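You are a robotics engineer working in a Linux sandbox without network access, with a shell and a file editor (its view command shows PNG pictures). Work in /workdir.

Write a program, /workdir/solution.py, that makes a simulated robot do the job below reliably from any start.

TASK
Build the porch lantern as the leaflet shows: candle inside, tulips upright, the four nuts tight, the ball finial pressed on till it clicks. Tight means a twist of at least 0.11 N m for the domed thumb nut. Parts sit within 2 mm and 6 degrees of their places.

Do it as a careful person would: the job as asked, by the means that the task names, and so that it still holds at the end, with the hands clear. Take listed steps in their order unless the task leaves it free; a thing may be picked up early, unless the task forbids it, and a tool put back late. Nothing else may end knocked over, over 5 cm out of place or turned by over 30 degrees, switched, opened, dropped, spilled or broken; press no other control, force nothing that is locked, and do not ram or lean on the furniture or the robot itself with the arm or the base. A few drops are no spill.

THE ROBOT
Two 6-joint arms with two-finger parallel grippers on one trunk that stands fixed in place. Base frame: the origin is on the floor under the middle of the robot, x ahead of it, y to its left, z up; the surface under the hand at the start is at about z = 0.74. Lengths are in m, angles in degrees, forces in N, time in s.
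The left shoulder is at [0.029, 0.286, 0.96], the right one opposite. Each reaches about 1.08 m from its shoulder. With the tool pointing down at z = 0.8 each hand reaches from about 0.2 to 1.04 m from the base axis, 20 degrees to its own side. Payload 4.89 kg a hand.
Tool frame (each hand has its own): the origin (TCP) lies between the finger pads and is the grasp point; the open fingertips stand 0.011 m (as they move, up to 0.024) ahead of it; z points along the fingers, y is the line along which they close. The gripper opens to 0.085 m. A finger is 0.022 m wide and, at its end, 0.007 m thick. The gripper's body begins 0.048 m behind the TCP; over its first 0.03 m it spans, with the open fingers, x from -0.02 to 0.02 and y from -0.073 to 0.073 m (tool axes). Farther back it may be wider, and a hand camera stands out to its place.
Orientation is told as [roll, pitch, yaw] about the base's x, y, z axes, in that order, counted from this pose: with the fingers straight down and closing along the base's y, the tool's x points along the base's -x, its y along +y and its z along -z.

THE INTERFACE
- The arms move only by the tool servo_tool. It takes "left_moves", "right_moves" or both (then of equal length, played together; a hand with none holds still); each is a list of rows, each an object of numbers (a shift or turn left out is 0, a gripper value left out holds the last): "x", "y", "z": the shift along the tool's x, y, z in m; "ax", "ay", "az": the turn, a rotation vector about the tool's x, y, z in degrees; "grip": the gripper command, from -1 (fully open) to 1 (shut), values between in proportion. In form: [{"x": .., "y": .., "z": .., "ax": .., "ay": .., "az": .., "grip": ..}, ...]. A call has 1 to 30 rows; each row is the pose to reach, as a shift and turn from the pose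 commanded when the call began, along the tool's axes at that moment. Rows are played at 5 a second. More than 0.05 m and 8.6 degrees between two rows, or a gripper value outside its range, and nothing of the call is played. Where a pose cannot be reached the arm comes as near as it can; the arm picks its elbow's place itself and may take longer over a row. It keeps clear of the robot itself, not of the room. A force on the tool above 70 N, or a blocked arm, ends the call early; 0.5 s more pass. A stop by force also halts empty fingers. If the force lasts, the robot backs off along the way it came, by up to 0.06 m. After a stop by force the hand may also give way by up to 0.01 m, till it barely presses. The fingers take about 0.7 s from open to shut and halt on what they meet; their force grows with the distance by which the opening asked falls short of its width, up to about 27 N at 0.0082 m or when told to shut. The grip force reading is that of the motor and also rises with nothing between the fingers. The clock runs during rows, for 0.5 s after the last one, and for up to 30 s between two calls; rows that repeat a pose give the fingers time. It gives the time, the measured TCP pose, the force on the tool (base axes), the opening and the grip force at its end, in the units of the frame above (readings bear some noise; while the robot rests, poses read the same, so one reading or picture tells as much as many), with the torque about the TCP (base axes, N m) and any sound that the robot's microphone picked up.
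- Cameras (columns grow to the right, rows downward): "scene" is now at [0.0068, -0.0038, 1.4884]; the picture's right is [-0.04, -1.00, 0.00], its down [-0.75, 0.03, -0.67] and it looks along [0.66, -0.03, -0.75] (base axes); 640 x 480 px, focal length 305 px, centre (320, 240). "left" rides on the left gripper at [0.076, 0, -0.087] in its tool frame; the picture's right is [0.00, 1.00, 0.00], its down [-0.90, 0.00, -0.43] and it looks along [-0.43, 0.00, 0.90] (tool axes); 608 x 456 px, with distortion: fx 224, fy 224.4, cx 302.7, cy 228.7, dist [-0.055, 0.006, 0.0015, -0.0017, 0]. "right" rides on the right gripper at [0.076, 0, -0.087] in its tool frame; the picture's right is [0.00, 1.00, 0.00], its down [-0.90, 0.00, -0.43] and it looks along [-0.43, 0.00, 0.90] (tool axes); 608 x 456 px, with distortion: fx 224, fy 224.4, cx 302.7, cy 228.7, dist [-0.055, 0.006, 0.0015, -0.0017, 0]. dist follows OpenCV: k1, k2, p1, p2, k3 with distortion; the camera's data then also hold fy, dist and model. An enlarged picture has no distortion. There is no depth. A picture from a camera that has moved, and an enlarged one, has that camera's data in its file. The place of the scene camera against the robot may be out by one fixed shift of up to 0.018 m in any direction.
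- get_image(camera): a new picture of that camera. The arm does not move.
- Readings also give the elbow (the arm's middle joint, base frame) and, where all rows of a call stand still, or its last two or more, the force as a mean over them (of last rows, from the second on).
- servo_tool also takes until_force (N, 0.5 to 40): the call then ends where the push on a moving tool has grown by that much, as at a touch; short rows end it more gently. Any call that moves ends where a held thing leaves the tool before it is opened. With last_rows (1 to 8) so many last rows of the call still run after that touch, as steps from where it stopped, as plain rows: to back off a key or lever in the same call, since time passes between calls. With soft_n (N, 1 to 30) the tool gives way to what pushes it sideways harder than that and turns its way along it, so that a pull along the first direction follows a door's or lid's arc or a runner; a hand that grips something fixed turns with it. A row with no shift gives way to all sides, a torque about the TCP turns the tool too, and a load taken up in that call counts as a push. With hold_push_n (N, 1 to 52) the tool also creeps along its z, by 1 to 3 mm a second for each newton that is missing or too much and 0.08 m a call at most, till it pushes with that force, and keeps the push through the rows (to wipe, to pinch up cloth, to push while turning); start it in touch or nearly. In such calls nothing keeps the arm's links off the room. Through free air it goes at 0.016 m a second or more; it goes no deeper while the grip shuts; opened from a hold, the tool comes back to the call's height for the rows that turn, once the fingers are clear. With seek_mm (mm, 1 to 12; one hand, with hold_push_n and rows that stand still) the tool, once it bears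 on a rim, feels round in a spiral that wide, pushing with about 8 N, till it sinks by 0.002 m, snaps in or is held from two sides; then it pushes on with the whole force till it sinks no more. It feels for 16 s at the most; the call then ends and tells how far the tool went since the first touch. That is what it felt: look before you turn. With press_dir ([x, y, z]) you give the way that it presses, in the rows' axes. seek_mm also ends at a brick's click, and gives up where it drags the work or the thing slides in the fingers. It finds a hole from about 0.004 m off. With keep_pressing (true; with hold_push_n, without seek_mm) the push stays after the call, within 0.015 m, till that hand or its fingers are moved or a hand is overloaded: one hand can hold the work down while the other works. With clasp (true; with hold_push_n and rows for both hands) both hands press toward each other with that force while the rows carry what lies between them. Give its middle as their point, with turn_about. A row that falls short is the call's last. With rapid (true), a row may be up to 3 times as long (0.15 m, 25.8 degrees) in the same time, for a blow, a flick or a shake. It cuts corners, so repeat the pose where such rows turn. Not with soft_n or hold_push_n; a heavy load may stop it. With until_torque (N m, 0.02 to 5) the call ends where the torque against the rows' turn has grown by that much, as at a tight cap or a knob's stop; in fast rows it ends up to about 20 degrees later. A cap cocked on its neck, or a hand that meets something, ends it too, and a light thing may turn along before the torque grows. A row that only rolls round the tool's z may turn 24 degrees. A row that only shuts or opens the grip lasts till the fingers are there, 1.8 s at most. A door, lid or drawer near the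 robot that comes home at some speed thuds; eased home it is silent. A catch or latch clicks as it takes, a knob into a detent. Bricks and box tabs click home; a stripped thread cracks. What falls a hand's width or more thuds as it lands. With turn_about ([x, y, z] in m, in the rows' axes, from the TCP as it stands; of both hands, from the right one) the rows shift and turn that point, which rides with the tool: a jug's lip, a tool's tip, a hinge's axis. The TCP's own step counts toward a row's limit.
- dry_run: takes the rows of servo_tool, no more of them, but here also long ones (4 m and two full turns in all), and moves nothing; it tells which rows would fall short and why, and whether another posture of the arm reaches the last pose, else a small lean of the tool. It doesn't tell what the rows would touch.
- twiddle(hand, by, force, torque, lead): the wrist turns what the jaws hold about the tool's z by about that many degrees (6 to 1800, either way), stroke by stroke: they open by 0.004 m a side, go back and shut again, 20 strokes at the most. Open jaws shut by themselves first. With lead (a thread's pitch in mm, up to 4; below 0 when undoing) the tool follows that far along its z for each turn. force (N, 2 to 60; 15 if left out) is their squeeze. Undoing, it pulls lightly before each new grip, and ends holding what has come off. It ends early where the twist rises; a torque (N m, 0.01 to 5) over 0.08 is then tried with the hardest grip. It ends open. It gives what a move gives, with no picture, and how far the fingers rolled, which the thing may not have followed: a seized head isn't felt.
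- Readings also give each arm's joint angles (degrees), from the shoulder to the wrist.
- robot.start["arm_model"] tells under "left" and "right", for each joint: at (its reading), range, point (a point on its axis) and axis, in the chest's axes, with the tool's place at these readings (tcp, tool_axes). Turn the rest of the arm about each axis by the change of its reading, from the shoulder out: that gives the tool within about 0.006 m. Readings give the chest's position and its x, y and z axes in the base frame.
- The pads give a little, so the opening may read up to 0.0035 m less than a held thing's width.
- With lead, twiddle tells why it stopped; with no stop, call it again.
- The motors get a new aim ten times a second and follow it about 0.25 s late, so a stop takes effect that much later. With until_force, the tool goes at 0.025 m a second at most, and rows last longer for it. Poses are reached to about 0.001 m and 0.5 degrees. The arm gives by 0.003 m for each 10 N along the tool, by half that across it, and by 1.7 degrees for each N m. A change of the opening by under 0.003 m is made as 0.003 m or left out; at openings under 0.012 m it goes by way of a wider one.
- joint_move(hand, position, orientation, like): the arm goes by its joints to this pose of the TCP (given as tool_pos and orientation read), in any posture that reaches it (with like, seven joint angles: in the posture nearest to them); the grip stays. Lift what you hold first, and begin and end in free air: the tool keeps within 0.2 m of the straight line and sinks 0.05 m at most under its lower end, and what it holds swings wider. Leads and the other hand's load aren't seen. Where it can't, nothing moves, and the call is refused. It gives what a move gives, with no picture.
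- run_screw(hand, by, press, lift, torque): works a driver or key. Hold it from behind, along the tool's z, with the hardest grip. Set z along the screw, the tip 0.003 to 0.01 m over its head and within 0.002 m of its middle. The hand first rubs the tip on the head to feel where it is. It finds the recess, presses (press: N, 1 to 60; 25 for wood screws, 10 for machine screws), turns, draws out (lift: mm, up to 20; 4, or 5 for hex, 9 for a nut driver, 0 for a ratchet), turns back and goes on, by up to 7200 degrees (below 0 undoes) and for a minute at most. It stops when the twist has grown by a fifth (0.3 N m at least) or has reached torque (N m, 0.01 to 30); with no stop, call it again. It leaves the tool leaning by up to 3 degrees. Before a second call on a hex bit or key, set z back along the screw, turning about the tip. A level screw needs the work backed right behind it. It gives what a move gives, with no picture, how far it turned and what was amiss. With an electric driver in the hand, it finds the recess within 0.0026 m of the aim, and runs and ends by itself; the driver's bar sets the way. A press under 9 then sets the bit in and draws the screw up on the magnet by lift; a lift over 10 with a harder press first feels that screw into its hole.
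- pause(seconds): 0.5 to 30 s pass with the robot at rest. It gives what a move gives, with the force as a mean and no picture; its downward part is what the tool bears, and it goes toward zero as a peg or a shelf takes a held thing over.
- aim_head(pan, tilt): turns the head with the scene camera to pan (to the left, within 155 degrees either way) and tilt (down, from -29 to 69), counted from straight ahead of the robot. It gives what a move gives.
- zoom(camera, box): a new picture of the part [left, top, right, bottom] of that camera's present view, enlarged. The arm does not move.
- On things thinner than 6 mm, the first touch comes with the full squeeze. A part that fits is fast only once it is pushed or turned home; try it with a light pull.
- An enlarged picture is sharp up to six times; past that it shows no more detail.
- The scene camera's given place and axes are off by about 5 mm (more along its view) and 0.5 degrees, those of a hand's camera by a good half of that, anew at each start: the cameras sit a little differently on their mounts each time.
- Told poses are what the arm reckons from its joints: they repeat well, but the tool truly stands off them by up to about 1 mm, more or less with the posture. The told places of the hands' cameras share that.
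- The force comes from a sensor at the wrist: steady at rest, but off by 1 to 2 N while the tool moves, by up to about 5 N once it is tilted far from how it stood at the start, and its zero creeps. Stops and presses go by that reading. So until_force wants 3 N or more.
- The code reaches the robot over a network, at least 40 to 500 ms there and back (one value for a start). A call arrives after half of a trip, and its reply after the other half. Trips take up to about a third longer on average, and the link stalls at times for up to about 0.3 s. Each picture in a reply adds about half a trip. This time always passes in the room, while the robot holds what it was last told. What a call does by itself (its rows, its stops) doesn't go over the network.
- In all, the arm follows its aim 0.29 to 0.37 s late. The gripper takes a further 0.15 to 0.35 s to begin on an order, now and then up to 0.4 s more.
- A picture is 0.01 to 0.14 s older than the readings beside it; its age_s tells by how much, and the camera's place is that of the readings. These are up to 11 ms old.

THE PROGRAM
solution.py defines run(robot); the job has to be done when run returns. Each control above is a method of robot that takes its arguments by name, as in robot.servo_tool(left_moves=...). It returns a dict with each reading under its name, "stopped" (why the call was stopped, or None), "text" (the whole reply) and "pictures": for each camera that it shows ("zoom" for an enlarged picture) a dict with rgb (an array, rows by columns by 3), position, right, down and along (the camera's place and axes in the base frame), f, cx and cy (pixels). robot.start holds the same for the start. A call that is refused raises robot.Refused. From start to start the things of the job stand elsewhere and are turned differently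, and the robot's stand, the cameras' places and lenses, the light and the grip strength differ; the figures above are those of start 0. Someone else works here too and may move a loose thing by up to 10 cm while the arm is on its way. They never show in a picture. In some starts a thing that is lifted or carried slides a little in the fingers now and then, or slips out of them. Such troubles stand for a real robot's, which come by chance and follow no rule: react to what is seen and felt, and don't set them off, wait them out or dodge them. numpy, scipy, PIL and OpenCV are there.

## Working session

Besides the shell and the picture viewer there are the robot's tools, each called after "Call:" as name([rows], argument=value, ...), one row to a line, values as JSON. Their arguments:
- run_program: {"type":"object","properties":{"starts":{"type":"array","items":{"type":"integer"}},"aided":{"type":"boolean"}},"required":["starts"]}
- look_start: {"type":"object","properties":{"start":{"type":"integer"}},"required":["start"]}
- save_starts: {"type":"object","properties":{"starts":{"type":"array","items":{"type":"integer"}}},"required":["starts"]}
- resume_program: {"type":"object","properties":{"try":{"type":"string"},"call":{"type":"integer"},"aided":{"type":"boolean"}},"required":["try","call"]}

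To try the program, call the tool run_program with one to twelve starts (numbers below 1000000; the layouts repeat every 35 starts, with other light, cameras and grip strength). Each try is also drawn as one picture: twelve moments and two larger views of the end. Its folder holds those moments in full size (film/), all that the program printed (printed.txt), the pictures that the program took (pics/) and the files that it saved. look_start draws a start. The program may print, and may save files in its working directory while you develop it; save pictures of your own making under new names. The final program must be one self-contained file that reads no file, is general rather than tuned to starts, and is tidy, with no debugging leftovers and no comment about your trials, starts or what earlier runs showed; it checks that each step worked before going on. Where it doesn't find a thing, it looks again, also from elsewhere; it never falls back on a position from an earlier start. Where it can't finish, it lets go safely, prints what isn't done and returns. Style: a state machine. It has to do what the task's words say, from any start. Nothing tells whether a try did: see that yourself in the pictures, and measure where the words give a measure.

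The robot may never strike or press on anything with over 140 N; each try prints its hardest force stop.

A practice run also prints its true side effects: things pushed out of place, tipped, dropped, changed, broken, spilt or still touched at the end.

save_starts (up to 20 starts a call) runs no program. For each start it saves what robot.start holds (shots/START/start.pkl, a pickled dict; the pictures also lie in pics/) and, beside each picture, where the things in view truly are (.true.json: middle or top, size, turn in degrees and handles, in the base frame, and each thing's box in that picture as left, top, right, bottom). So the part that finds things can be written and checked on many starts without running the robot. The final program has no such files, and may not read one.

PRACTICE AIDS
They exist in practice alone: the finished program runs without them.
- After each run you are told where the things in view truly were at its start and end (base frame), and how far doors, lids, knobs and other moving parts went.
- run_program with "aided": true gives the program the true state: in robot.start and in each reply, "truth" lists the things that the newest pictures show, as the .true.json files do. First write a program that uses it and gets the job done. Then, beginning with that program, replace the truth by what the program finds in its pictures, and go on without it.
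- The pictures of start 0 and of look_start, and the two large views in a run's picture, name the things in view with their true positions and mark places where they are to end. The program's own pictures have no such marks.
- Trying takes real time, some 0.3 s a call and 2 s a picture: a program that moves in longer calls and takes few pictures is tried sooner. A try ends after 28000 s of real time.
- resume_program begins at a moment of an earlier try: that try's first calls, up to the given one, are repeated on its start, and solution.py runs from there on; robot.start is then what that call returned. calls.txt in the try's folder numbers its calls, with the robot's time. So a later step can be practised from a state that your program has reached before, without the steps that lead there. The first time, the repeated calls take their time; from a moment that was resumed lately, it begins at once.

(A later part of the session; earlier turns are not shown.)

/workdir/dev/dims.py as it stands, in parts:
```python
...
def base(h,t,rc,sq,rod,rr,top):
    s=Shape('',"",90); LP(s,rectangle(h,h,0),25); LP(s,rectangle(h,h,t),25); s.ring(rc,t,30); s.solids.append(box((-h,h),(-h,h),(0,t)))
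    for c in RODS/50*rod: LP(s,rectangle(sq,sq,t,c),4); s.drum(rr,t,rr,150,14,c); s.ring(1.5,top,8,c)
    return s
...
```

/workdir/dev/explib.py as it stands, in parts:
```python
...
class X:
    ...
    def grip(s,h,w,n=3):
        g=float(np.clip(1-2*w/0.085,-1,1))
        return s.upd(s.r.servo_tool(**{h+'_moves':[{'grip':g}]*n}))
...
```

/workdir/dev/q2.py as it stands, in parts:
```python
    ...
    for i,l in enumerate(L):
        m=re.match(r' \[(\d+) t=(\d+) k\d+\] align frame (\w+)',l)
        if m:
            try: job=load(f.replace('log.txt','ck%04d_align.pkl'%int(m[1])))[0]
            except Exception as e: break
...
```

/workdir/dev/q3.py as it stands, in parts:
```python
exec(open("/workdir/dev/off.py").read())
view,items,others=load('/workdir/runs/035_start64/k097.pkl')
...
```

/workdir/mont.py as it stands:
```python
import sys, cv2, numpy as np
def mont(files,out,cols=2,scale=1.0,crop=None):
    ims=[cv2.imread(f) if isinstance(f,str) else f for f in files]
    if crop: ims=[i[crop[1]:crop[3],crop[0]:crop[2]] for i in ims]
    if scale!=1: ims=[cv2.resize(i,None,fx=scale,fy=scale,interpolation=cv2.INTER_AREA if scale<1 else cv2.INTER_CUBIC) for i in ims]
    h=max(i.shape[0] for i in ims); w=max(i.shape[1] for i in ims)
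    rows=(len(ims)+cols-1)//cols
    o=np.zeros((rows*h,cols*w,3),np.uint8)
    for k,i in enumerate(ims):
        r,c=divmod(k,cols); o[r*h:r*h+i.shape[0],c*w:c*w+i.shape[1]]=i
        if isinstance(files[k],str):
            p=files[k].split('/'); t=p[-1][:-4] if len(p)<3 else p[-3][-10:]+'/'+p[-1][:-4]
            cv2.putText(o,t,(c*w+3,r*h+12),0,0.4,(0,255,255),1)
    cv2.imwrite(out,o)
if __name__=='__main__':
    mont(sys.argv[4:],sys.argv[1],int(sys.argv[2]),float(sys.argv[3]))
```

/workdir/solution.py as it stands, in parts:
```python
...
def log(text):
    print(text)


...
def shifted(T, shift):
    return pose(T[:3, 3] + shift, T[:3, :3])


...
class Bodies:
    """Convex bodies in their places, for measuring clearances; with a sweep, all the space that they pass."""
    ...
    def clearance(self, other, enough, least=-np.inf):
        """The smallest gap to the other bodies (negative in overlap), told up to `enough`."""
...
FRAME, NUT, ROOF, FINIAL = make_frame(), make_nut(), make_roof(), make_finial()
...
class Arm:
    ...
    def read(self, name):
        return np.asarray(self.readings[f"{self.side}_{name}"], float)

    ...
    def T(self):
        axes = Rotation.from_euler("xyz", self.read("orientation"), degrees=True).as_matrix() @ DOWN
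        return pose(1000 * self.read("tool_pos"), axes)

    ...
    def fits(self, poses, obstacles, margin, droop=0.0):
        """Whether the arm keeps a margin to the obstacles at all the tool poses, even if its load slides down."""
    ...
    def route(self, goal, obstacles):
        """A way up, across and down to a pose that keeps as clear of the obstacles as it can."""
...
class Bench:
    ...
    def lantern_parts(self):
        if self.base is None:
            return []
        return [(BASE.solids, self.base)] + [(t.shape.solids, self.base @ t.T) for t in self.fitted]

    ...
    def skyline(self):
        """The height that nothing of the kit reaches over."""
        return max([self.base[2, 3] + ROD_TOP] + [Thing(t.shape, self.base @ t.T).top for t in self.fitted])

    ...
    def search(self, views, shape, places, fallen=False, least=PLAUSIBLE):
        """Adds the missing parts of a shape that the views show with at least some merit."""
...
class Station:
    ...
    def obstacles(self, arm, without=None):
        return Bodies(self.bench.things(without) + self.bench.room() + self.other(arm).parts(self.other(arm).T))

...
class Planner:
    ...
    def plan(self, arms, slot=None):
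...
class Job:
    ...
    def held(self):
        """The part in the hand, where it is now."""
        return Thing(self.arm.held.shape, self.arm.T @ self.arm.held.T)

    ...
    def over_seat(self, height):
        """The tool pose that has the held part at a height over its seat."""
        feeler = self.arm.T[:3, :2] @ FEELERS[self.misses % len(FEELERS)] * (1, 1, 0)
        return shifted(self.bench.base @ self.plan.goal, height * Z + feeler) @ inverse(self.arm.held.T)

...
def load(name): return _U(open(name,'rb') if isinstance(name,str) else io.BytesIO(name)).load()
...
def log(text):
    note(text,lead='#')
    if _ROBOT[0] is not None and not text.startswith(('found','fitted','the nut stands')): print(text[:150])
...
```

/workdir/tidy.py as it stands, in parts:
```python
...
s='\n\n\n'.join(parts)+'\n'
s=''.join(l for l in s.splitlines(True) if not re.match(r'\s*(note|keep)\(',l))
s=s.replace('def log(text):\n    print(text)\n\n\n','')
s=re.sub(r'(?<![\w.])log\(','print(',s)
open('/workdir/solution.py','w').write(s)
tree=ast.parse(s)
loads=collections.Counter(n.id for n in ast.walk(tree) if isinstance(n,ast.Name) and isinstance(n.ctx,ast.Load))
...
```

```bash
cd /workdir && python3 tidy.py && cat > dev/q4.py <<'E'
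exec(open("/workdir/dev/off.py").read())
import glob,re
for f in sorted(glob.glob('/workdir/runs/0[45]*_start*/log.txt')):
    if f[14:17] not in ('041','052'): continue
    m=re.search(r' \[(\d+) t=(\d+) k\d+\] align frame',open(f).read())
    if not m: continue
    job=load(f.replace('log.txt','ck%04d_align.pkl'%int(m[1])))[0]
    arm=job.arm; b=job.bench; clear=b.skyline()-(b.base@job.slot.T)[2,3]
    goals=[job.over_seat(clear+arm.droop+more) for more in (15,-10)]; obs=job.station.obstacles(arm)
    ok=[arm.fits([g],obs,14.0) for g in goals]
    start=shifted(job.plan.thing.T@job.plan.grip.T,30*Z); old=Arm.T
    Arm.T=property(lambda s:start if s is arm else s.home)
    r=arm.route(goals[0],obs); lan=Bodies([(s,T) for s,T in b.lantern_parts()])
    print(f[18:26],ok,round(arm.droop),r and round(min(Bodies([(FRAME.solids,T@arm.held.T)]).clearance(lan,200) for T in r)),end=' | ')
    Arm.T=old
E
timeout 250 python3 -u dev/q4.py; cp solution.py tmp/solution_v055.py; rm -rf tmp/src_v055; cp -r src tmp/src_v055
```

```text
undefined []
unused ['run', '_', '__init__']
unused attrs set()
2742 lines; long: []
start150 [True, True] 60 76 | start151 [True, True] 60 76 | start153 [True, True] 60 76 | start158 [True, True] 60 76 | start159 [True, True] 60 76 | start162 [True, True] 60 76 | start163 [True, True] 60 76 | start164 [True, True] 60 76 | start166 [True, True] 60 75 | start212 [True, True] 60 75 | start220 [True, True] 60 76 | start221 [True, True] 60 76 | start223 [True, True] 60 76 | start228 [True, True] 60 76 | start229 [True, True] 60 76 | start232 [True, True] 60 76 | start233 [True, True] 59 75 | start234 [True, True] 60 76 | start236 [True, True] 59 75 | 
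```

Call:
run_program(starts=[204,205,207,208,209,210,211,213,214,215])

```text
start 204: the program ran to its end; ended at 2290 s after 616 calls; force stops 0; side effects: none; picture: runs/055_start204/film.png
truly, at the start (base frame, m): lantern base middle [0.381, 0.006, 0.828], turned -100.0 degrees; candle holder middle [0.384, -0.288, 0.758], turned -122.0 degrees; battery candle middle [0.303, -0.17, 0.78], turned 103.0 degrees; grooved corner post middle [0.445, 0.13, 0.809], turned -90.0 degrees; tulip panel middle [0.42, -0.15, 0.807], turned -90.0 degrees; grooved corner post middle [0.525, 0.13, 0.809], turned -90.0 degrees; tulip panel middle [0.465, -0.15, 0.807], turned -90.0 degrees; grooved corner post middle [0.445, 0.19, 0.809], turned 0.0 degrees; tulip panel middle [0.51, -0.15, 0.807], turned -90.0 degrees; grooved corner post middle [0.525, 0.19, 0.809], turned 0.0 degrees; tulip panel middle [0.555, -0.15, 0.807], turned -90.0 degrees; lantern top frame middle [0.52, 0.305, 0.766], turned -90.0 degrees; lantern roof middle [0.609, -0.318, 0.779], turned 106.0 degrees; domed thumb nut middle [0.42, -0.224, 0.756], turned -102.0 degrees; domed thumb nut middle [0.573, 0.216, 0.756], turned -12.0 degrees; domed thumb nut middle [0.294, 0.104, 0.756], turned -59.0 degrees
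truly, at the end (base frame, m): lantern base middle [0.38, 0.005, 0.828], turned -101.0 degrees; grooved corner post middle [0.439, 0.045, 0.827], turned 169.0 degrees; grooved corner post middle [0.341, 0.064, 0.827], turned -101.0 degrees; tulip panel middle [0.391, 0.055, 0.828], turned 169.0 degrees; grooved corner post middle [0.42, -0.054, 0.827], turned 79.0 degrees; tulip panel middle [0.372, -0.044, 0.828], turned 169.0 degrees; grooved corner post middle [0.322, -0.035, 0.827], turned -11.0 degrees; tulip panel middle [0.332, 0.014, 0.828], turned -101.0 degrees; lantern top frame middle [0.38, 0.005, 0.892], turned -101.0 degrees; lantern roof middle [0.38, 0.005, 0.92], turned 169.0 degrees; domed thumb nut middle [0.42, -0.053, 0.907], turned -13.0 degrees; domed thumb nut middle [0.322, -0.034, 0.907], turned -72.0 degrees; domed thumb nut middle [0.439, 0.045, 0.907], turned -11.0 degrees; domed thumb nut middle [0.341, 0.064, 0.907], turned -68.0 degrees; ball finial middle [0.38, 0.005, 0.958], turned 49.0 degrees; folded red t-shirt middle [0.63, 0.536, 0.771], turned -89.0 degrees
fitted a holder
fitted a candle
fitted a post
fitted a post
fitted a post
fitted a post
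fitted a panel
fitted a panel
fitted a panel
fitted a panel
fitted a frame
the nut stands 0.16 N m
fitted a nut
the nut stands 0.16 N m
fitted a nut
the nut stands 0.17 N m
fitted a nut
the nut stands 0.16 N m
fitted a nut
fitted a roof
the finial has clicked
fitted a finial
the lantern is built

start 205: the program ran to its end; ended at 2055 s after 639 calls; force stops 0; side effects: none; picture: runs/055_start205/film.png
truly, at the start (base frame, m): lantern base middle [0.369, -0.038, 0.828], turned -93.0 degrees; candle holder middle [0.365, -0.349, 0.758], turned 149.0 degrees; battery candle middle [0.272, -0.313, 0.78], turned -151.0 degrees; grooved corner post middle [0.397, 0.091, 0.809], turned -91.0 degrees; tulip panel middle [0.366, -0.189, 0.807], turned -91.0 degrees; grooved corner post middle [0.477, 0.089, 0.809], turned -91.0 degrees; tulip panel middle [0.411, -0.19, 0.807], turned -91.0 degrees; grooved corner post middle [0.399, 0.151, 0.809], turned -1.0 degrees; tulip panel middle [0.456, -0.191, 0.807], turned -91.0 degrees; grooved corner post middle [0.479, 0.149, 0.809], turned -1.0 degrees; tulip panel middle [0.501, -0.192, 0.807], turned -91.0 degrees; lantern top frame middle [0.476, 0.264, 0.766], turned -91.0 degrees; lantern roof middle [0.551, -0.355, 0.779], turned 70.0 degrees; domed thumb nut middle [0.25, -0.188, 0.756], turned -92.0 degrees; domed thumb nut middle [0.334, 0.15, 0.756], turned 48.0 degrees; domed thumb nut middle [0.251, 0.218, 0.756], turned -168.0 degrees
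truly, at the end (base frame, m): lantern base middle [0.371, -0.038, 0.828], turned -95.0 degrees; grooved corner post middle [0.425, 0.007, 0.827], turned 175.0 degrees; grooved corner post middle [0.317, -0.084, 0.827], turned -5.0 degrees; tulip panel middle [0.376, 0.011, 0.828], turned 175.0 degrees; grooved corner post middle [0.417, -0.093, 0.827], turned 85.0 degrees; tulip panel middle [0.367, -0.088, 0.828], turned 175.0 degrees; grooved corner post middle [0.325, 0.015, 0.827], turned -94.0 degrees; tulip panel middle [0.322, -0.035, 0.828], turned -95.0 degrees; lantern top frame middle [0.371, -0.039, 0.892], turned -95.0 degrees; lantern roof middle [0.371, -0.039, 0.92], turned 85.0 degrees; domed thumb nut middle [0.325, 0.016, 0.907], turned 24.0 degrees; domed thumb nut middle [0.317, -0.084, 0.907], turned -20.0 degrees; domed thumb nut middle [0.416, -0.093, 0.907], turned -36.0 degrees; domed thumb nut middle [0.425, 0.007, 0.907], turned -34.0 degrees; ball finial middle [0.371, -0.039, 0.958], turned -35.0 degrees; folded red t-shirt middle [0.58, 0.485, 0.771], turned -89.0 degrees
fitted a holder
fitted a candle
fitted a post
fitted a post
fitted a post
fitted a post
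fitted a panel
fitted a panel
fitted a panel
fitted a panel
fitted a frame
the nut stands 0.17 N m
fitted a nut
the nut stands 0.19 N m
fitted a nut
lift: the left arm stopped in row 4 (left hand): the held thing left the tool; the commanded pose is now the measured one
the nut stands 0.17 N m
fitted a nut
the nut stands 0.16 N m
fitted a nut
fitted a roof
the finial has not clicked yet
the finial has clicked
fitted a finial
the lantern is built

start 207: the program ran to its end; ended at 2425 s after 686 calls; force stops 0; side effects: none; picture: runs/055_start207/film.png
truly, at the start (base frame, m): lantern base middle [0.383, 0.11, 0.828], turned 167.0 degrees; candle holder middle [0.425, -0.276, 0.756], turned -54.0 degrees; battery candle middle [0.342, -0.128, 0.78], turned 127.0 degrees; grooved corner post middle [0.445, 0.23, 0.809], turned -90.0 degrees; tulip panel middle [0.42, -0.05, 0.807], turned -90.0 degrees; grooved corner post middle [0.525, 0.23, 0.809], turned -90.0 degrees; tulip panel middle [0.465, -0.05, 0.807], turned -90.0 degrees; grooved corner post middle [0.445, 0.29, 0.809], turned 0.0 degrees; tulip panel middle [0.51, -0.05, 0.807], turned -90.0 degrees; grooved corner post middle [0.525, 0.29, 0.809], turned 0.0 degrees; tulip panel middle [0.555, -0.05, 0.807], turned -90.0 degrees; lantern top frame middle [0.52, 0.405, 0.766], turned -90.0 degrees; lantern roof middle [0.547, -0.235, 0.78], turned 119.0 degrees; domed thumb nut middle [0.373, 0.425, 0.756], turned -42.0 degrees; domed thumb nut middle [0.316, 0.343, 0.756], turned -60.0 degrees; domed thumb nut middle [0.372, 0.339, 0.756], turned -179.0 degrees
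truly, at the end (base frame, m): lantern base middle [0.383, 0.112, 0.828], turned 163.0 degrees; grooved corner post middle [0.446, 0.146, 0.827], turned 163.0 degrees; tulip panel middle [0.432, 0.098, 0.828], turned -107.0 degrees; grooved corner post middle [0.35, 0.175, 0.827], turned -107.0 degrees; tulip panel middle [0.399, 0.161, 0.828], turned 163.0 degrees; grooved corner post middle [0.416, 0.05, 0.827], turned 71.0 degrees; tulip panel middle [0.368, 0.065, 0.828], turned 163.0 degrees; grooved corner post middle [0.321, 0.079, 0.827], turned -17.0 degrees; tulip panel middle [0.335, 0.127, 0.828], turned -107.0 degrees; lantern top frame middle [0.383, 0.113, 0.892], turned -107.0 degrees; lantern roof middle [0.383, 0.113, 0.92], turned 163.0 degrees; domed thumb nut middle [0.416, 0.05, 0.907], turned -40.0 degrees; domed thumb nut middle [0.321, 0.079, 0.907], turned -174.0 degrees; domed thumb nut middle [0.35, 0.175, 0.907], turned -2.0 degrees; domed thumb nut middle [0.445, 0.146, 0.907], turned 98.0 degrees; ball finial middle [0.383, 0.113, 0.958], turned -32.0 degrees
fitted a holder
fitted a candle
fitted a post
fitted a post
fitted a post
fitted a post
fitted a panel
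fitted a panel
fitted a panel
fitted a panel
fitted a frame
the nut stands 0.18 N m
fitted a nut
the nut stands 0.23 N m
fitted a nut
the nut stands 0.18 N m
fitted a nut
set_down: the right arm stopped in row 6 (right hand): the held thing left the tool; the commanded pose is now the measured one
the nut stands 0.22 N m
fitted a nut
fitted a roof
the finial has clicked
fitted a finial
the lantern is built

start 208: the program ran to its end; ended at 2318 s after 704 calls; force stops 0; side effects: none; picture: runs/055_start208/film.png
truly, at the start (base frame, m): lantern base middle [0.45, 0.048, 0.828], turned 104.0 degrees; candle holder middle [0.346, -0.303, 0.758], turned 24.0 degrees; battery candle middle [0.218, 0.125, 0.775], turned 124.0 degrees; grooved corner post middle [0.395, 0.18, 0.809], turned -90.0 degrees; tulip panel middle [0.37, -0.1, 0.807], turned -90.0 degrees; grooved corner post middle [0.475, 0.18, 0.809], turned -90.0 degrees; tulip panel middle [0.415, -0.1, 0.807], turned -90.0 degrees; grooved corner post middle [0.395, 0.24, 0.809], turned 0.0 degrees; tulip panel middle [0.46, -0.1, 0.807], turned -90.0 degrees; grooved corner post middle [0.475, 0.24, 0.809], turned 0.0 degrees; tulip panel middle [0.505, -0.1, 0.807], turned -90.0 degrees; lantern top frame middle [0.47, 0.355, 0.766], turned -90.0 degrees; lantern roof middle [0.529, -0.316, 0.78], turned 167.0 degrees; domed thumb nut middle [0.361, 0.193, 0.756], turned 7.0 degrees; domed thumb nut middle [0.273, -0.097, 0.756], turned -46.0 degrees; domed thumb nut middle [0.493, 0.459, 0.747], turned 58.0 degrees
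truly, at the end (base frame, m): lantern base middle [0.451, 0.048, 0.828], turned 101.0 degrees; candle holder middle [0.452, 0.048, 0.776], turned 49.0 degrees; grooved corner post middle [0.492, 0.106, 0.827], turned -169.0 degrees; tulip panel middle [0.501, 0.057, 0.828], turned -79.0 degrees; grooved corner post middle [0.393, 0.088, 0.827], turned -79.0 degrees; tulip panel middle [0.462, -0.001, 0.828], turned -169.0 degrees; grooved corner post middle [0.51, 0.008, 0.827], turned 101.0 degrees; tulip panel middle [0.443, 0.097, 0.828], turned -169.0 degrees; grooved corner post middle [0.412, -0.011, 0.827], turned 10.0 degrees; tulip panel middle [0.403, 0.038, 0.828], turned -79.0 degrees; lantern top frame middle [0.452, 0.048, 0.892], turned -79.0 degrees; lantern roof middle [0.452, 0.048, 0.92], turned -170.0 degrees; domed thumb nut middle [0.412, -0.01, 0.907], turned -66.0 degrees; domed thumb nut middle [0.491, 0.107, 0.907], turned 8.0 degrees; domed thumb nut middle [0.393, 0.088, 0.907], turned 68.0 degrees; domed thumb nut middle [0.51, 0.008, 0.907], turned -33.0 degrees
fitted a holder
fitted a candle
fitted a post
fitted a post
fitted a post
fitted a post
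fitted a panel
fitted a panel
fitted a panel
fitted a panel
fitted a frame
the nut stands 0.16 N m
fitted a nut
the nut stands 0.15 N m
fitted a nut
the nut stands 0.17 N m
fitted a nut
grasp: the fingers met something on the way to the nut
grasp: the fingers met something on the way to the nut
the nut stands 0.14 N m
fitted a nut
fitted a roof
the finial has clicked
fitted a finial
the lantern is built

start 209: the program ran to its end; ended at 2154 s after 634 calls; force stops 0; side effects: none; picture: runs/055_start209/film.png
truly, at the start (base frame, m): lantern base middle [0.561, 0.062, 0.828], turned -21.0 degrees; candle holder middle [0.72, -0.299, 0.749], turned -141.0 degrees; battery candle middle [0.361, -0.17, 0.78], turned 175.0 degrees; grooved corner post middle [0.495, 0.18, 0.809], turned -90.0 degrees; tulip panel middle [0.47, -0.1, 0.807], turned -90.0 degrees; grooved corner post middle [0.575, 0.18, 0.809], turned -90.0 degrees; tulip panel middle [0.515, -0.1, 0.807], turned -90.0 degrees; grooved corner post middle [0.495, 0.24, 0.809], turned 0.0 degrees; tulip panel middle [0.56, -0.1, 0.807], turned -90.0 degrees; grooved corner post middle [0.575, 0.24, 0.809], turned 0.0 degrees; tulip panel middle [0.605, -0.1, 0.807], turned -90.0 degrees; lantern top frame middle [0.57, 0.355, 0.766], turned -90.0 degrees; lantern roof middle [0.501, -0.232, 0.78], turned -138.0 degrees; domed thumb nut middle [0.388, 0.386, 0.756], turned 43.0 degrees; domed thumb nut middle [0.456, 0.303, 0.756], turned 114.0 degrees; domed thumb nut middle [0.467, 0.364, 0.756], turned -152.0 degrees
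truly, at the end (base frame, m): lantern base middle [0.564, 0.064, 0.828], turned -22.0 degrees; candle holder middle [0.564, 0.064, 0.776], turned -89.0 degrees; battery candle middle [0.564, 0.063, 0.801], turned -147.0 degrees; grooved corner post middle [0.629, 0.091, 0.827], turned 159.0 degrees; tulip panel middle [0.611, 0.044, 0.828], turned -112.0 degrees; grooved corner post middle [0.537, 0.129, 0.827], turned -112.0 degrees; tulip panel middle [0.583, 0.11, 0.828], turned 157.0 degrees; grooved corner post middle [0.591, -0.002, 0.827], turned 67.0 degrees; tulip panel middle [0.545, 0.017, 0.828], turned 158.0 degrees; grooved corner post middle [0.499, 0.036, 0.827], turned -22.0 degrees; tulip panel middle [0.518, 0.082, 0.828], turned -112.0 degrees; lantern top frame middle [0.564, 0.064, 0.892], turned -112.0 degrees; lantern roof middle [0.564, 0.064, 0.92], turned -112.0 degrees; domed thumb nut middle [0.499, 0.037, 0.907], turned -7.0 degrees; domed thumb nut middle [0.591, -0.001, 0.907], turned -49.0 degrees; domed thumb nut middle [0.629, 0.091, 0.907], turned -21.0 degrees
fitted a holder
fitted a candle
fitted a post
fitted a post
fitted a post
fitted a post
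fitted a panel
fitted a panel
fitted a panel
fitted a panel
fitted a frame
the nut stands 0.20 N m
fitted a nut
the nut stands 0.17 N m
fitted a nut
the nut stands 0.20 N m
fitted a nut
the nut stands 0.16 N m
fitted a nut
fitted a roof
set_down: the left arm stopped in row 13 (left hand): the held thing left the tool; the commanded pose is now the measured one
the finial has not clicked yet
the finial has clicked
fitted a finial
the lantern is built

start 210: the program ran to its end; ended at 2010 s after 640 calls; force stops 0; side effects: none; picture: runs/055_start210/film.png
truly, at the start (base frame, m): lantern base middle [0.615, -0.006, 0.828], turned 87.0 degrees; candle holder middle [0.538, -0.294, 0.758], turned 125.0 degrees; battery candle middle [0.508, 0.048, 0.78], turned -19.0 degrees; grooved corner post middle [0.645, 0.13, 0.809], turned -90.0 degrees; tulip panel middle [0.62, -0.15, 0.807], turned -90.0 degrees; grooved corner post middle [0.725, 0.13, 0.809], turned -90.0 degrees; tulip panel middle [0.665, -0.15, 0.807], turned -90.0 degrees; grooved corner post middle [0.645, 0.19, 0.809], turned 0.0 degrees; tulip panel middle [0.71, -0.15, 0.807], turned -90.0 degrees; grooved corner post middle [0.725, 0.19, 0.809], turned 0.0 degrees; tulip panel middle [0.755, -0.15, 0.807], turned -90.0 degrees; lantern top frame middle [0.72, 0.305, 0.766], turned -90.0 degrees; lantern roof middle [0.634, -0.362, 0.78], turned 102.0 degrees; domed thumb nut middle [0.496, -0.214, 0.756], turned -44.0 degrees; domed thumb nut middle [0.657, 0.09, 0.756], turned -88.0 degrees; domed thumb nut middle [0.578, 0.288, 0.756], turned 61.0 degrees
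truly, at the end (base frame, m): lantern base middle [0.614, -0.006, 0.828], turned 86.0 degrees; candle holder middle [0.613, -0.006, 0.776], turned 136.0 degrees; battery candle middle [0.613, -0.006, 0.801], turned 6.0 degrees; grooved corner post middle [0.667, 0.041, 0.827], turned 176.0 degrees; tulip panel middle [0.664, -0.009, 0.828], turned -94.0 degrees; grooved corner post middle [0.567, 0.048, 0.827], turned -95.0 degrees; tulip panel middle [0.617, 0.044, 0.828], turned 176.0 degrees; grooved corner post middle [0.66, -0.059, 0.827], turned 86.0 degrees; tulip panel middle [0.61, -0.056, 0.828], turned 175.0 degrees; grooved corner post middle [0.56, -0.052, 0.827], turned -4.0 degrees; tulip panel middle [0.563, -0.002, 0.828], turned -94.0 degrees; lantern top frame middle [0.613, -0.006, 0.892], turned -94.0 degrees; lantern roof middle [0.614, -0.006, 0.92], turned 176.0 degrees; domed thumb nut middle [0.56, -0.052, 0.907], turned -66.0 degrees; domed thumb nut middle [0.667, 0.041, 0.907], turned 73.0 degrees; domed thumb nut middle [0.568, 0.048, 0.907], turned -19.0 degrees
fitted a holder
fitted a candle
fitted a post
fitted a post
fitted a post
fitted a post
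fitted a panel
fitted a panel
fitted a panel
fitted a panel
fitted a frame
the nut stands 0.18 N m
fitted a nut
the nut stands 0.15 N m
fitted a nut
the nut stands 0.21 N m
fitted a nut
the nut stands 0.16 N m
fitted a nut
fitted a roof
the finial has clicked
fitted a finial
the lantern is built

start 211: the program ran to its end; ended at 2209 s after 620 calls; force stops 0; side effects: none; picture: runs/055_start211/film.png
truly, at the start (base frame, m): lantern base middle [0.575, 0.03, 0.828], turned 91.0 degrees; candle holder middle [0.529, -0.232, 0.758], turned -89.0 degrees; battery candle middle [0.433, -0.186, 0.78], turned -41.0 degrees; grooved corner post middle [0.534, 0.173, 0.809], turned -89.0 degrees; tulip panel middle [0.512, -0.107, 0.807], turned -89.0 degrees; grooved corner post middle [0.614, 0.174, 0.809], turned -89.0 degrees; tulip panel middle [0.557, -0.107, 0.807], turned -89.0 degrees; grooved corner post middle [0.533, 0.233, 0.809], turned 1.0 degrees; tulip panel middle [0.602, -0.106, 0.807], turned -89.0 degrees; grooved corner post middle [0.613, 0.234, 0.809], turned 1.0 degrees; tulip panel middle [0.647, -0.106, 0.807], turned -89.0 degrees; lantern top frame middle [0.607, 0.349, 0.766], turned -89.0 degrees; lantern roof middle [0.591, -0.341, 0.778], turned -49.0 degrees; domed thumb nut middle [0.442, 0.355, 0.756], turned -105.0 degrees; domed thumb nut middle [0.573, 0.231, 0.756], turned -28.0 degrees; domed thumb nut middle [0.475, 0.425, 0.756], turned 82.0 degrees
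truly, at the end (base frame, m): lantern base middle [0.573, 0.033, 0.828], turned 90.0 degrees; candle holder middle [0.573, 0.033, 0.776], turned -62.0 degrees; battery candle middle [0.573, 0.034, 0.801], turned -41.0 degrees; grooved corner post middle [0.623, 0.083, 0.827], turned 180.0 degrees; tulip panel middle [0.623, 0.033, 0.828], turned -89.0 degrees; grooved corner post middle [0.522, 0.083, 0.827], turned -89.0 degrees; tulip panel middle [0.574, -0.017, 0.828], turned -180.0 degrees; grooved corner post middle [0.624, -0.017, 0.827], turned 90.0 degrees; tulip panel middle [0.572, 0.083, 0.828], turned -180.0 degrees; grooved corner post middle [0.524, -0.017, 0.827], turned 0.0 degrees; tulip panel middle [0.523, 0.033, 0.828], turned -89.0 degrees; lantern top frame middle [0.572, 0.033, 0.892], turned -90.0 degrees; lantern roof middle [0.573, 0.033, 0.92], turned 1.0 degrees; domed thumb nut middle [0.623, -0.017, 0.907], turned 4.0 degrees; domed thumb nut middle [0.523, 0.082, 0.907], turned -20.0 degrees; domed thumb nut middle [0.623, 0.083, 0.907], turned -46.0 degrees
approach: the holder is not where it was
fitted a holder
fitted a candle
fitted a post
fitted a post
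fitted a post
fitted a post
fitted a panel
fitted a panel
fitted a panel
fitted a panel
fitted a frame
set_down: the left arm stopped in row 25 (left hand): the held thing left the tool; the commanded pose is now the measured one
the nut stands 0.18 N m
fitted a nut
the nut stands 0.18 N m
fitted a nut
the nut stands 0.18 N m
fitted a nut
the nut stands 0.23 N m
fitted a nut
fitted a roof
the finial has not clicked yet
the finial has clicked
fitted a finial
the lantern is built

start 213: the program ran to its end; ended at 2044 s after 625 calls; force stops 0; side effects: none; picture: runs/055_start213/film.png
truly, at the start (base frame, m): lantern base middle [0.474, 0.073, 0.828], turned -89.0 degrees; candle holder middle [0.353, -0.24, 0.758], turned -170.0 degrees; battery candle middle [0.3, -0.056, 0.78], turned 12.0 degrees; grooved corner post middle [0.432, 0.192, 0.809], turned -89.0 degrees; tulip panel middle [0.411, -0.088, 0.807], turned -89.0 degrees; grooved corner post middle [0.512, 0.193, 0.809], turned -89.0 degrees; tulip panel middle [0.456, -0.088, 0.807], turned -89.0 degrees; grooved corner post middle [0.431, 0.252, 0.809], turned 1.0 degrees; tulip panel middle [0.501, -0.087, 0.807], turned -89.0 degrees; grooved corner post middle [0.511, 0.253, 0.809], turned 1.0 degrees; tulip panel middle [0.545, -0.086, 0.807], turned -89.0 degrees; lantern top frame middle [0.505, 0.368, 0.766], turned -89.0 degrees; lantern roof middle [0.537, -0.247, 0.78], turned 166.0 degrees; domed thumb nut middle [0.296, 0.088, 0.756], turned -94.0 degrees; domed thumb nut middle [0.299, 0.261, 0.756], turned 58.0 degrees; domed thumb nut middle [0.613, 0.308, 0.748], turned 91.0 degrees
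truly, at the end (base frame, m): lantern base middle [0.472, 0.076, 0.828], turned -90.0 degrees; grooved corner post middle [0.522, 0.126, 0.827], turned 179.0 degrees; tulip panel middle [0.521, 0.076, 0.828], turned -90.0 degrees; grooved corner post middle [0.422, 0.126, 0.827], turned -90.0 degrees; tulip panel middle [0.471, 0.027, 0.828], turned 180.0 degrees; grooved corner post middle [0.522, 0.026, 0.827], turned 90.0 degrees; tulip panel middle [0.471, 0.126, 0.828], turned 180.0 degrees; grooved corner post middle [0.422, 0.026, 0.827], turned 0.0 degrees; tulip panel middle [0.421, 0.077, 0.828], turned -90.0 degrees; lantern top frame middle [0.471, 0.077, 0.892], turned -90.0 degrees; lantern roof middle [0.472, 0.076, 0.92], turned -180.0 degrees; domed thumb nut middle [0.522, 0.126, 0.907], turned -157.0 degrees; domed thumb nut middle [0.422, 0.126, 0.907], turned -30.0 degrees; domed thumb nut middle [0.522, 0.026, 0.907], turned 17.0 degrees; domed thumb nut middle [0.422, 0.026, 0.907], turned -91.0 degrees; ball finial middle [0.472, 0.076, 0.958], turned 75.0 degrees
fitted a holder
fitted a candle
fitted a post
fitted a post
fitted a post
fitted a post
fitted a panel
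fitted a panel
fitted a panel
fitted a panel
fitted a frame
the nut stands 0.17 N m
fitted a nut
the nut stands 0.23 N m
fitted a nut
the nut stands 0.18 N m
fitted a nut
the nut stands 0.18 N m
fitted a nut
fitted a roof
the finial has clicked
fitted a finial
the lantern is built

start 214: the program ran to its end; ended at 2345 s after 672 calls; force stops 0; side effects: none; picture: runs/055_start214/film.png
truly, at the start (base frame, m): lantern base middle [0.552, -0.043, 0.828], turned 80.0 degrees; candle holder middle [0.658, -0.382, 0.755], turned 162.0 degrees; battery candle middle [0.382, -0.283, 0.78], turned -175.0 degrees; grooved corner post middle [0.488, 0.095, 0.809], turned -90.0 degrees; tulip panel middle [0.464, -0.185, 0.807], turned -90.0 degrees; grooved corner post middle [0.568, 0.096, 0.809], turned -90.0 degrees; tulip panel middle [0.509, -0.185, 0.807], turned -90.0 degrees; grooved corner post middle [0.488, 0.155, 0.809], turned 0.0 degrees; tulip panel middle [0.554, -0.184, 0.807], turned -90.0 degrees; grooved corner post middle [0.568, 0.156, 0.809], turned 0.0 degrees; tulip panel middle [0.599, -0.184, 0.807], turned -90.0 degrees; lantern top frame middle [0.563, 0.271, 0.766], turned -90.0 degrees; lantern roof middle [0.566, -0.347, 0.78], turned 19.0 degrees; domed thumb nut middle [0.388, 0.288, 0.756], turned -82.0 degrees; domed thumb nut middle [0.383, 0.047, 0.756], turned -127.0 degrees; domed thumb nut middle [0.614, 0.062, 0.756], turned 90.0 degrees
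truly, at the end (base frame, m): lantern base middle [0.551, -0.044, 0.828], turned 78.0 degrees; candle holder middle [0.552, -0.044, 0.776], turned 178.0 degrees; battery candle middle [0.551, -0.044, 0.801], turned -172.0 degrees; grooved corner post middle [0.61, -0.006, 0.827], turned 168.0 degrees; tulip panel middle [0.6, -0.055, 0.828], turned -102.0 degrees; grooved corner post middle [0.512, 0.015, 0.827], turned -102.0 degrees; tulip panel middle [0.561, 0.004, 0.828], turned 168.0 degrees; grooved corner post middle [0.59, -0.104, 0.827], turned 78.0 degrees; tulip panel middle [0.541, -0.093, 0.828], turned 168.0 degrees; grooved corner post middle [0.492, -0.083, 0.827], turned -12.0 degrees; tulip panel middle [0.502, -0.034, 0.828], turned -102.0 degrees; lantern top frame middle [0.551, -0.044, 0.892], turned -102.0 degrees; lantern roof middle [0.551, -0.044, 0.92], turned 78.0 degrees; domed thumb nut middle [0.59, -0.103, 0.907], turned -91.0 degrees; domed thumb nut middle [0.513, 0.015, 0.907], turned 62.0 degrees; domed thumb nut middle [0.492, -0.083, 0.907], turned 45.0 degrees
fitted a holder
fitted a candle
fitted a post
fitted a post
fitted a post
fitted a post
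fitted a panel
fitted a panel
fitted a panel
fitted a panel
fitted a frame
the nut stands 0.18 N m
fitted a nut
locate: the nut is not where it was
the nut stands 0.15 N m
fitted a nut
the nut stands 0.18 N m
fitted a nut
lift: the left arm stopped in row 4 (left hand): the held thing left the tool; the commanded pose is now the measured one
the nut stands 0.17 N m
fitted a nut
lift: the right arm stopped in row 4 (right hand): the held thing left the tool; the commanded pose is now the measured one
fitted a roof
the finial has clicked
fitted a finial
the lantern is built

start 215: the program ran to its end; ended at 2181 s after 657 calls; force stops 0; side effects: none; picture: runs/055_start215/film.png
truly, at the start (base frame, m): lantern base middle [0.775, 0.046, 0.828], turned -76.0 degrees; candle holder middle [0.716, -0.329, 0.758], turned -20.0 degrees; battery candle middle [0.54, -0.221, 0.78], turned -30.0 degrees; grooved corner post middle [0.698, 0.17, 0.809], turned -91.0 degrees; tulip panel middle [0.67, -0.11, 0.807], turned -91.0 degrees; grooved corner post middle [0.778, 0.169, 0.809], turned -91.0 degrees; tulip panel middle [0.715, -0.111, 0.807], turned -91.0 degrees; grooved corner post middle [0.699, 0.23, 0.809], turned -1.0 degrees; tulip panel middle [0.76, -0.111, 0.807], turned -91.0 degrees; grooved corner post middle [0.779, 0.229, 0.809], turned -1.0 degrees; tulip panel middle [0.805, -0.112, 0.807], turned -91.0 degrees; lantern top frame middle [0.776, 0.344, 0.766], turned -91.0 degrees; lantern roof middle [0.783, -0.247, 0.78], turned -91.0 degrees; domed thumb nut middle [0.576, 0.318, 0.756], turned -45.0 degrees; domed thumb nut middle [0.64, 0.144, 0.756], turned -51.0 degrees; domed thumb nut middle [0.683, 0.353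, 0.756], turned 129.0 degrees
truly, at the end (base frame, m): lantern base middle [0.774, 0.044, 0.828], turned -77.0 degrees; candle holder middle [0.774, 0.043, 0.776], turned 12.0 degrees; battery candle middle [0.774, 0.043, 0.801], turned -2.0 degrees; grooved corner post middle [0.812, 0.103, 0.827], turned -167.0 degrees; tulip panel middle [0.823, 0.055, 0.828], turned -78.0 degrees; grooved corner post middle [0.715, 0.081, 0.827], turned -77.0 degrees; tulip panel middle [0.764, 0.092, 0.828], turned 13.0 degrees; grooved corner post middle [0.834, 0.006, 0.827], turned 104.0 degrees; tulip panel middle [0.786, -0.005, 0.828], turned -167.0 degrees; grooved corner post middle [0.737, -0.016, 0.827], turned 12.0 degrees; tulip panel middle [0.726, 0.032, 0.828], turned -77.0 degrees; lantern top frame middle [0.774, 0.043, 0.892], turned -77.0 degrees; lantern roof middle [0.775, 0.043, 0.92], turned -77.0 degrees; domed thumb nut middle [0.834, 0.006, 0.907], turned -18.0 degrees; domed thumb nut middle [0.737, -0.016, 0.907], turned -123.0 degrees; domed thumb nut middle [0.812, 0.104, 0.907], turned -47.0 degrees
fitted a holder
fitted a candle
fitted a post
fitted a post
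fitted a post
fitted a post
fitted a panel
fitted a panel
fitted a panel
fitted a panel
fitted a frame
the nut stands 0.18 N m
fitted a nut
set_down: the left arm stopped in row 21 (left hand): the held thing left the tool; the commanded pose is now the measured one
the nut stands 0.16 N m
fitted a nut
set_down: the left arm stopped in row 5 (left hand): the held thing left the tool; the commanded pose is now the measured one
the roof is gone from its place
the nut stands 0.17 N m
fitted a nut
the nut stands 0.17 N m
fitted a nut
fitted a roof
set_down: the right arm stopped in row 27 (right hand): the held thing left the tool; the commanded pose is now the measured one
the finial has not clicked yet
the finial has clicked
fitted a finial
the lantern is built
```

```bash
cd /workdir && cmp solution.py runs/055_start204/solution.py && echo same && ls runs | grep ^055 && ls runs/055_start204 && ls runs/055_start204/film && python3 mont.py tmp/m55.png 5 0.5 $(for d in runs/055_start*; do ls $d/pics/*.png | sort -V | tail -1; done) && cat mont.py
```

```text
same
055_start204
055_start205
055_start207
055_start208
055_start209
055_start210
055_start211
055_start213
055_start214
055_start215
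calls.txt
film
film.png
pics
printed.txt
solution.py
00_0s.png
01_46s.png
02_89s.png
03_190s.png
04_316s.png
05_503s.png
06_704s.png
07_1007s.png
08_1301s.png
09_1602s.png
10_1888s.png
11_2290s.png
import sys, cv2, numpy as np
def mont(files,out,cols=2,scale=1.0,crop=None):
    ims=[cv2.imread(f) if isinstance(f,str) else f for f in files]
    if crop: ims=[i[crop[1]:crop[3],crop[0]:crop[2]] for i in ims]
    if scale!=1: ims=[cv2.resize(i,None,fx=scale,fy=scale,interpolation=cv2.INTER_AREA if scale<1 else cv2.INTER_CUBIC) for i in ims]
    h=max(i.shape[0] for i in ims); w=max(i.shape[1] for i in ims)
    rows=(len(ims)+cols-1)//cols
    o=np.zeros((rows*h,cols*w,3),np.uint8)
    for k,i in enumerate(ims):
        r,c=divmod(k,cols); o[r*h:r*h+i.shape[0],c*w:c*w+i.shape[1]]=i
        if isinstance(files[k],str):
            p=files[k].split('/'); t=p[-1][:-4] if len(p)<3 else p[-3][-10:]+'/'+p[-1][:-4]
            cv2.putText(o,t,(c*w+3,r*h+12),0,0.4,(0,255,255),1)
    cv2.imwrite(out,o)
if __name__=='__main__':
    mont(sys.argv[4:],sys.argv[1],int(sys.argv[2]),float(sys.argv[3]))
```

View /workdir/tmp/m55.png

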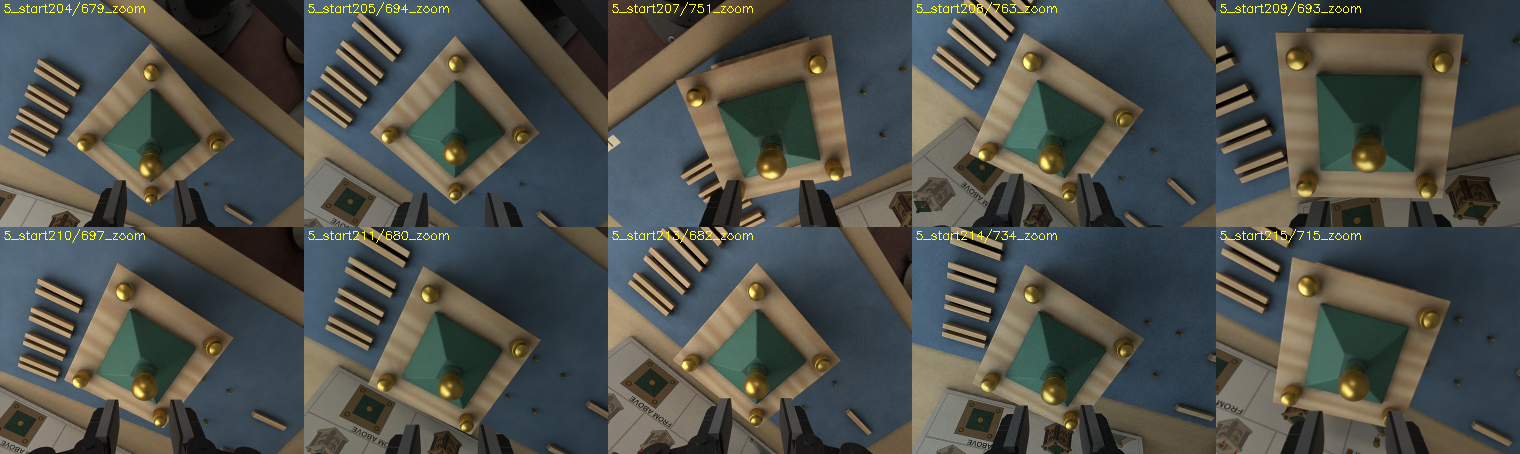

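```bash
cd /workdir && python3 -c "
import cv2,glob
for d in sorted(glob.glob('runs/055_start*')):
    i=cv2.imread(d+'/film.png'); print(d,i.shape, cv2.imread(sorted(glob.glob(d+'/film/*.png'))[-1]).shape)
"; for d in runs/055_start*; do echo == $d; tail -n 6 $d/printed.txt; done
```

```text
runs/055_start204 (1000, 1280, 3) (400, 640, 3)
runs/055_start205 (1000, 1280, 3) (400, 640, 3)
runs/055_start207 (1000, 1280, 3) (400, 640, 3)
runs/055_start208 (1000, 1280, 3) (400, 640, 3)
runs/055_start209 (1000, 1280, 3) (400, 640, 3)
runs/055_start210 (1000, 1280, 3) (400, 640, 3)
runs/055_start211 (1000, 1280, 3) (400, 640, 3)
runs/055_start213 (1000, 1280, 3) (400, 640, 3)
runs/055_start214 (1000, 1280, 3) (400, 640, 3)
runs/055_start215 (1000, 1280, 3) (400, 640, 3)
== runs/055_start204
the nut stands 0.16 N m
fitted a nut
fitted a roof
the finial has clicked
fitted a finial
the lantern is built
== runs/055_start205
fitted a nut
fitted a roof
the finial has not clicked yet
the finial has clicked
fitted a finial
the lantern is built
== runs/055_start207
the nut stands 0.22 N m
fitted a nut
fitted a roof
the finial has clicked
fitted a finial
the lantern is built
== runs/055_start208
the nut stands 0.14 N m
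fitted a nut
fitted a roof
the finial has clicked
fitted a finial
the lantern is built
== runs/055_start209
fitted a roof
set_down: the left arm stopped in row 13 (left hand): the held thing left the tool; the commanded pose is now the measured one
the finial has not clicked yet
the finial has clicked
fitted a finial
the lantern is built
== runs/055_start210
the nut stands 0.16 N m
fitted a nut
fitted a roof
the finial has clicked
fitted a finial
the lantern is built
== runs/055_start211
fitted a nut
fitted a roof
the finial has not clicked yet
the finial has clicked
fitted a finial
the lantern is built
== runs/055_start213
the nut stands 0.18 N m
fitted a nut
fitted a roof
the finial has clicked
fitted a finial
the lantern is built
== runs/055_start214
fitted a nut
lift: the right arm stopped in row 4 (right hand): the held thing left the tool; the commanded pose is now the measured one
fitted a roof
the finial has clicked
fitted a finial
the lantern is built
== runs/055_start215
fitted a roof
set_down: the right arm stopped in row 27 (right hand): the held thing left the tool; the commanded pose is now the measured one
the finial has not clicked yet
the finial has clicked
fitted a finial
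the lantern is built
```

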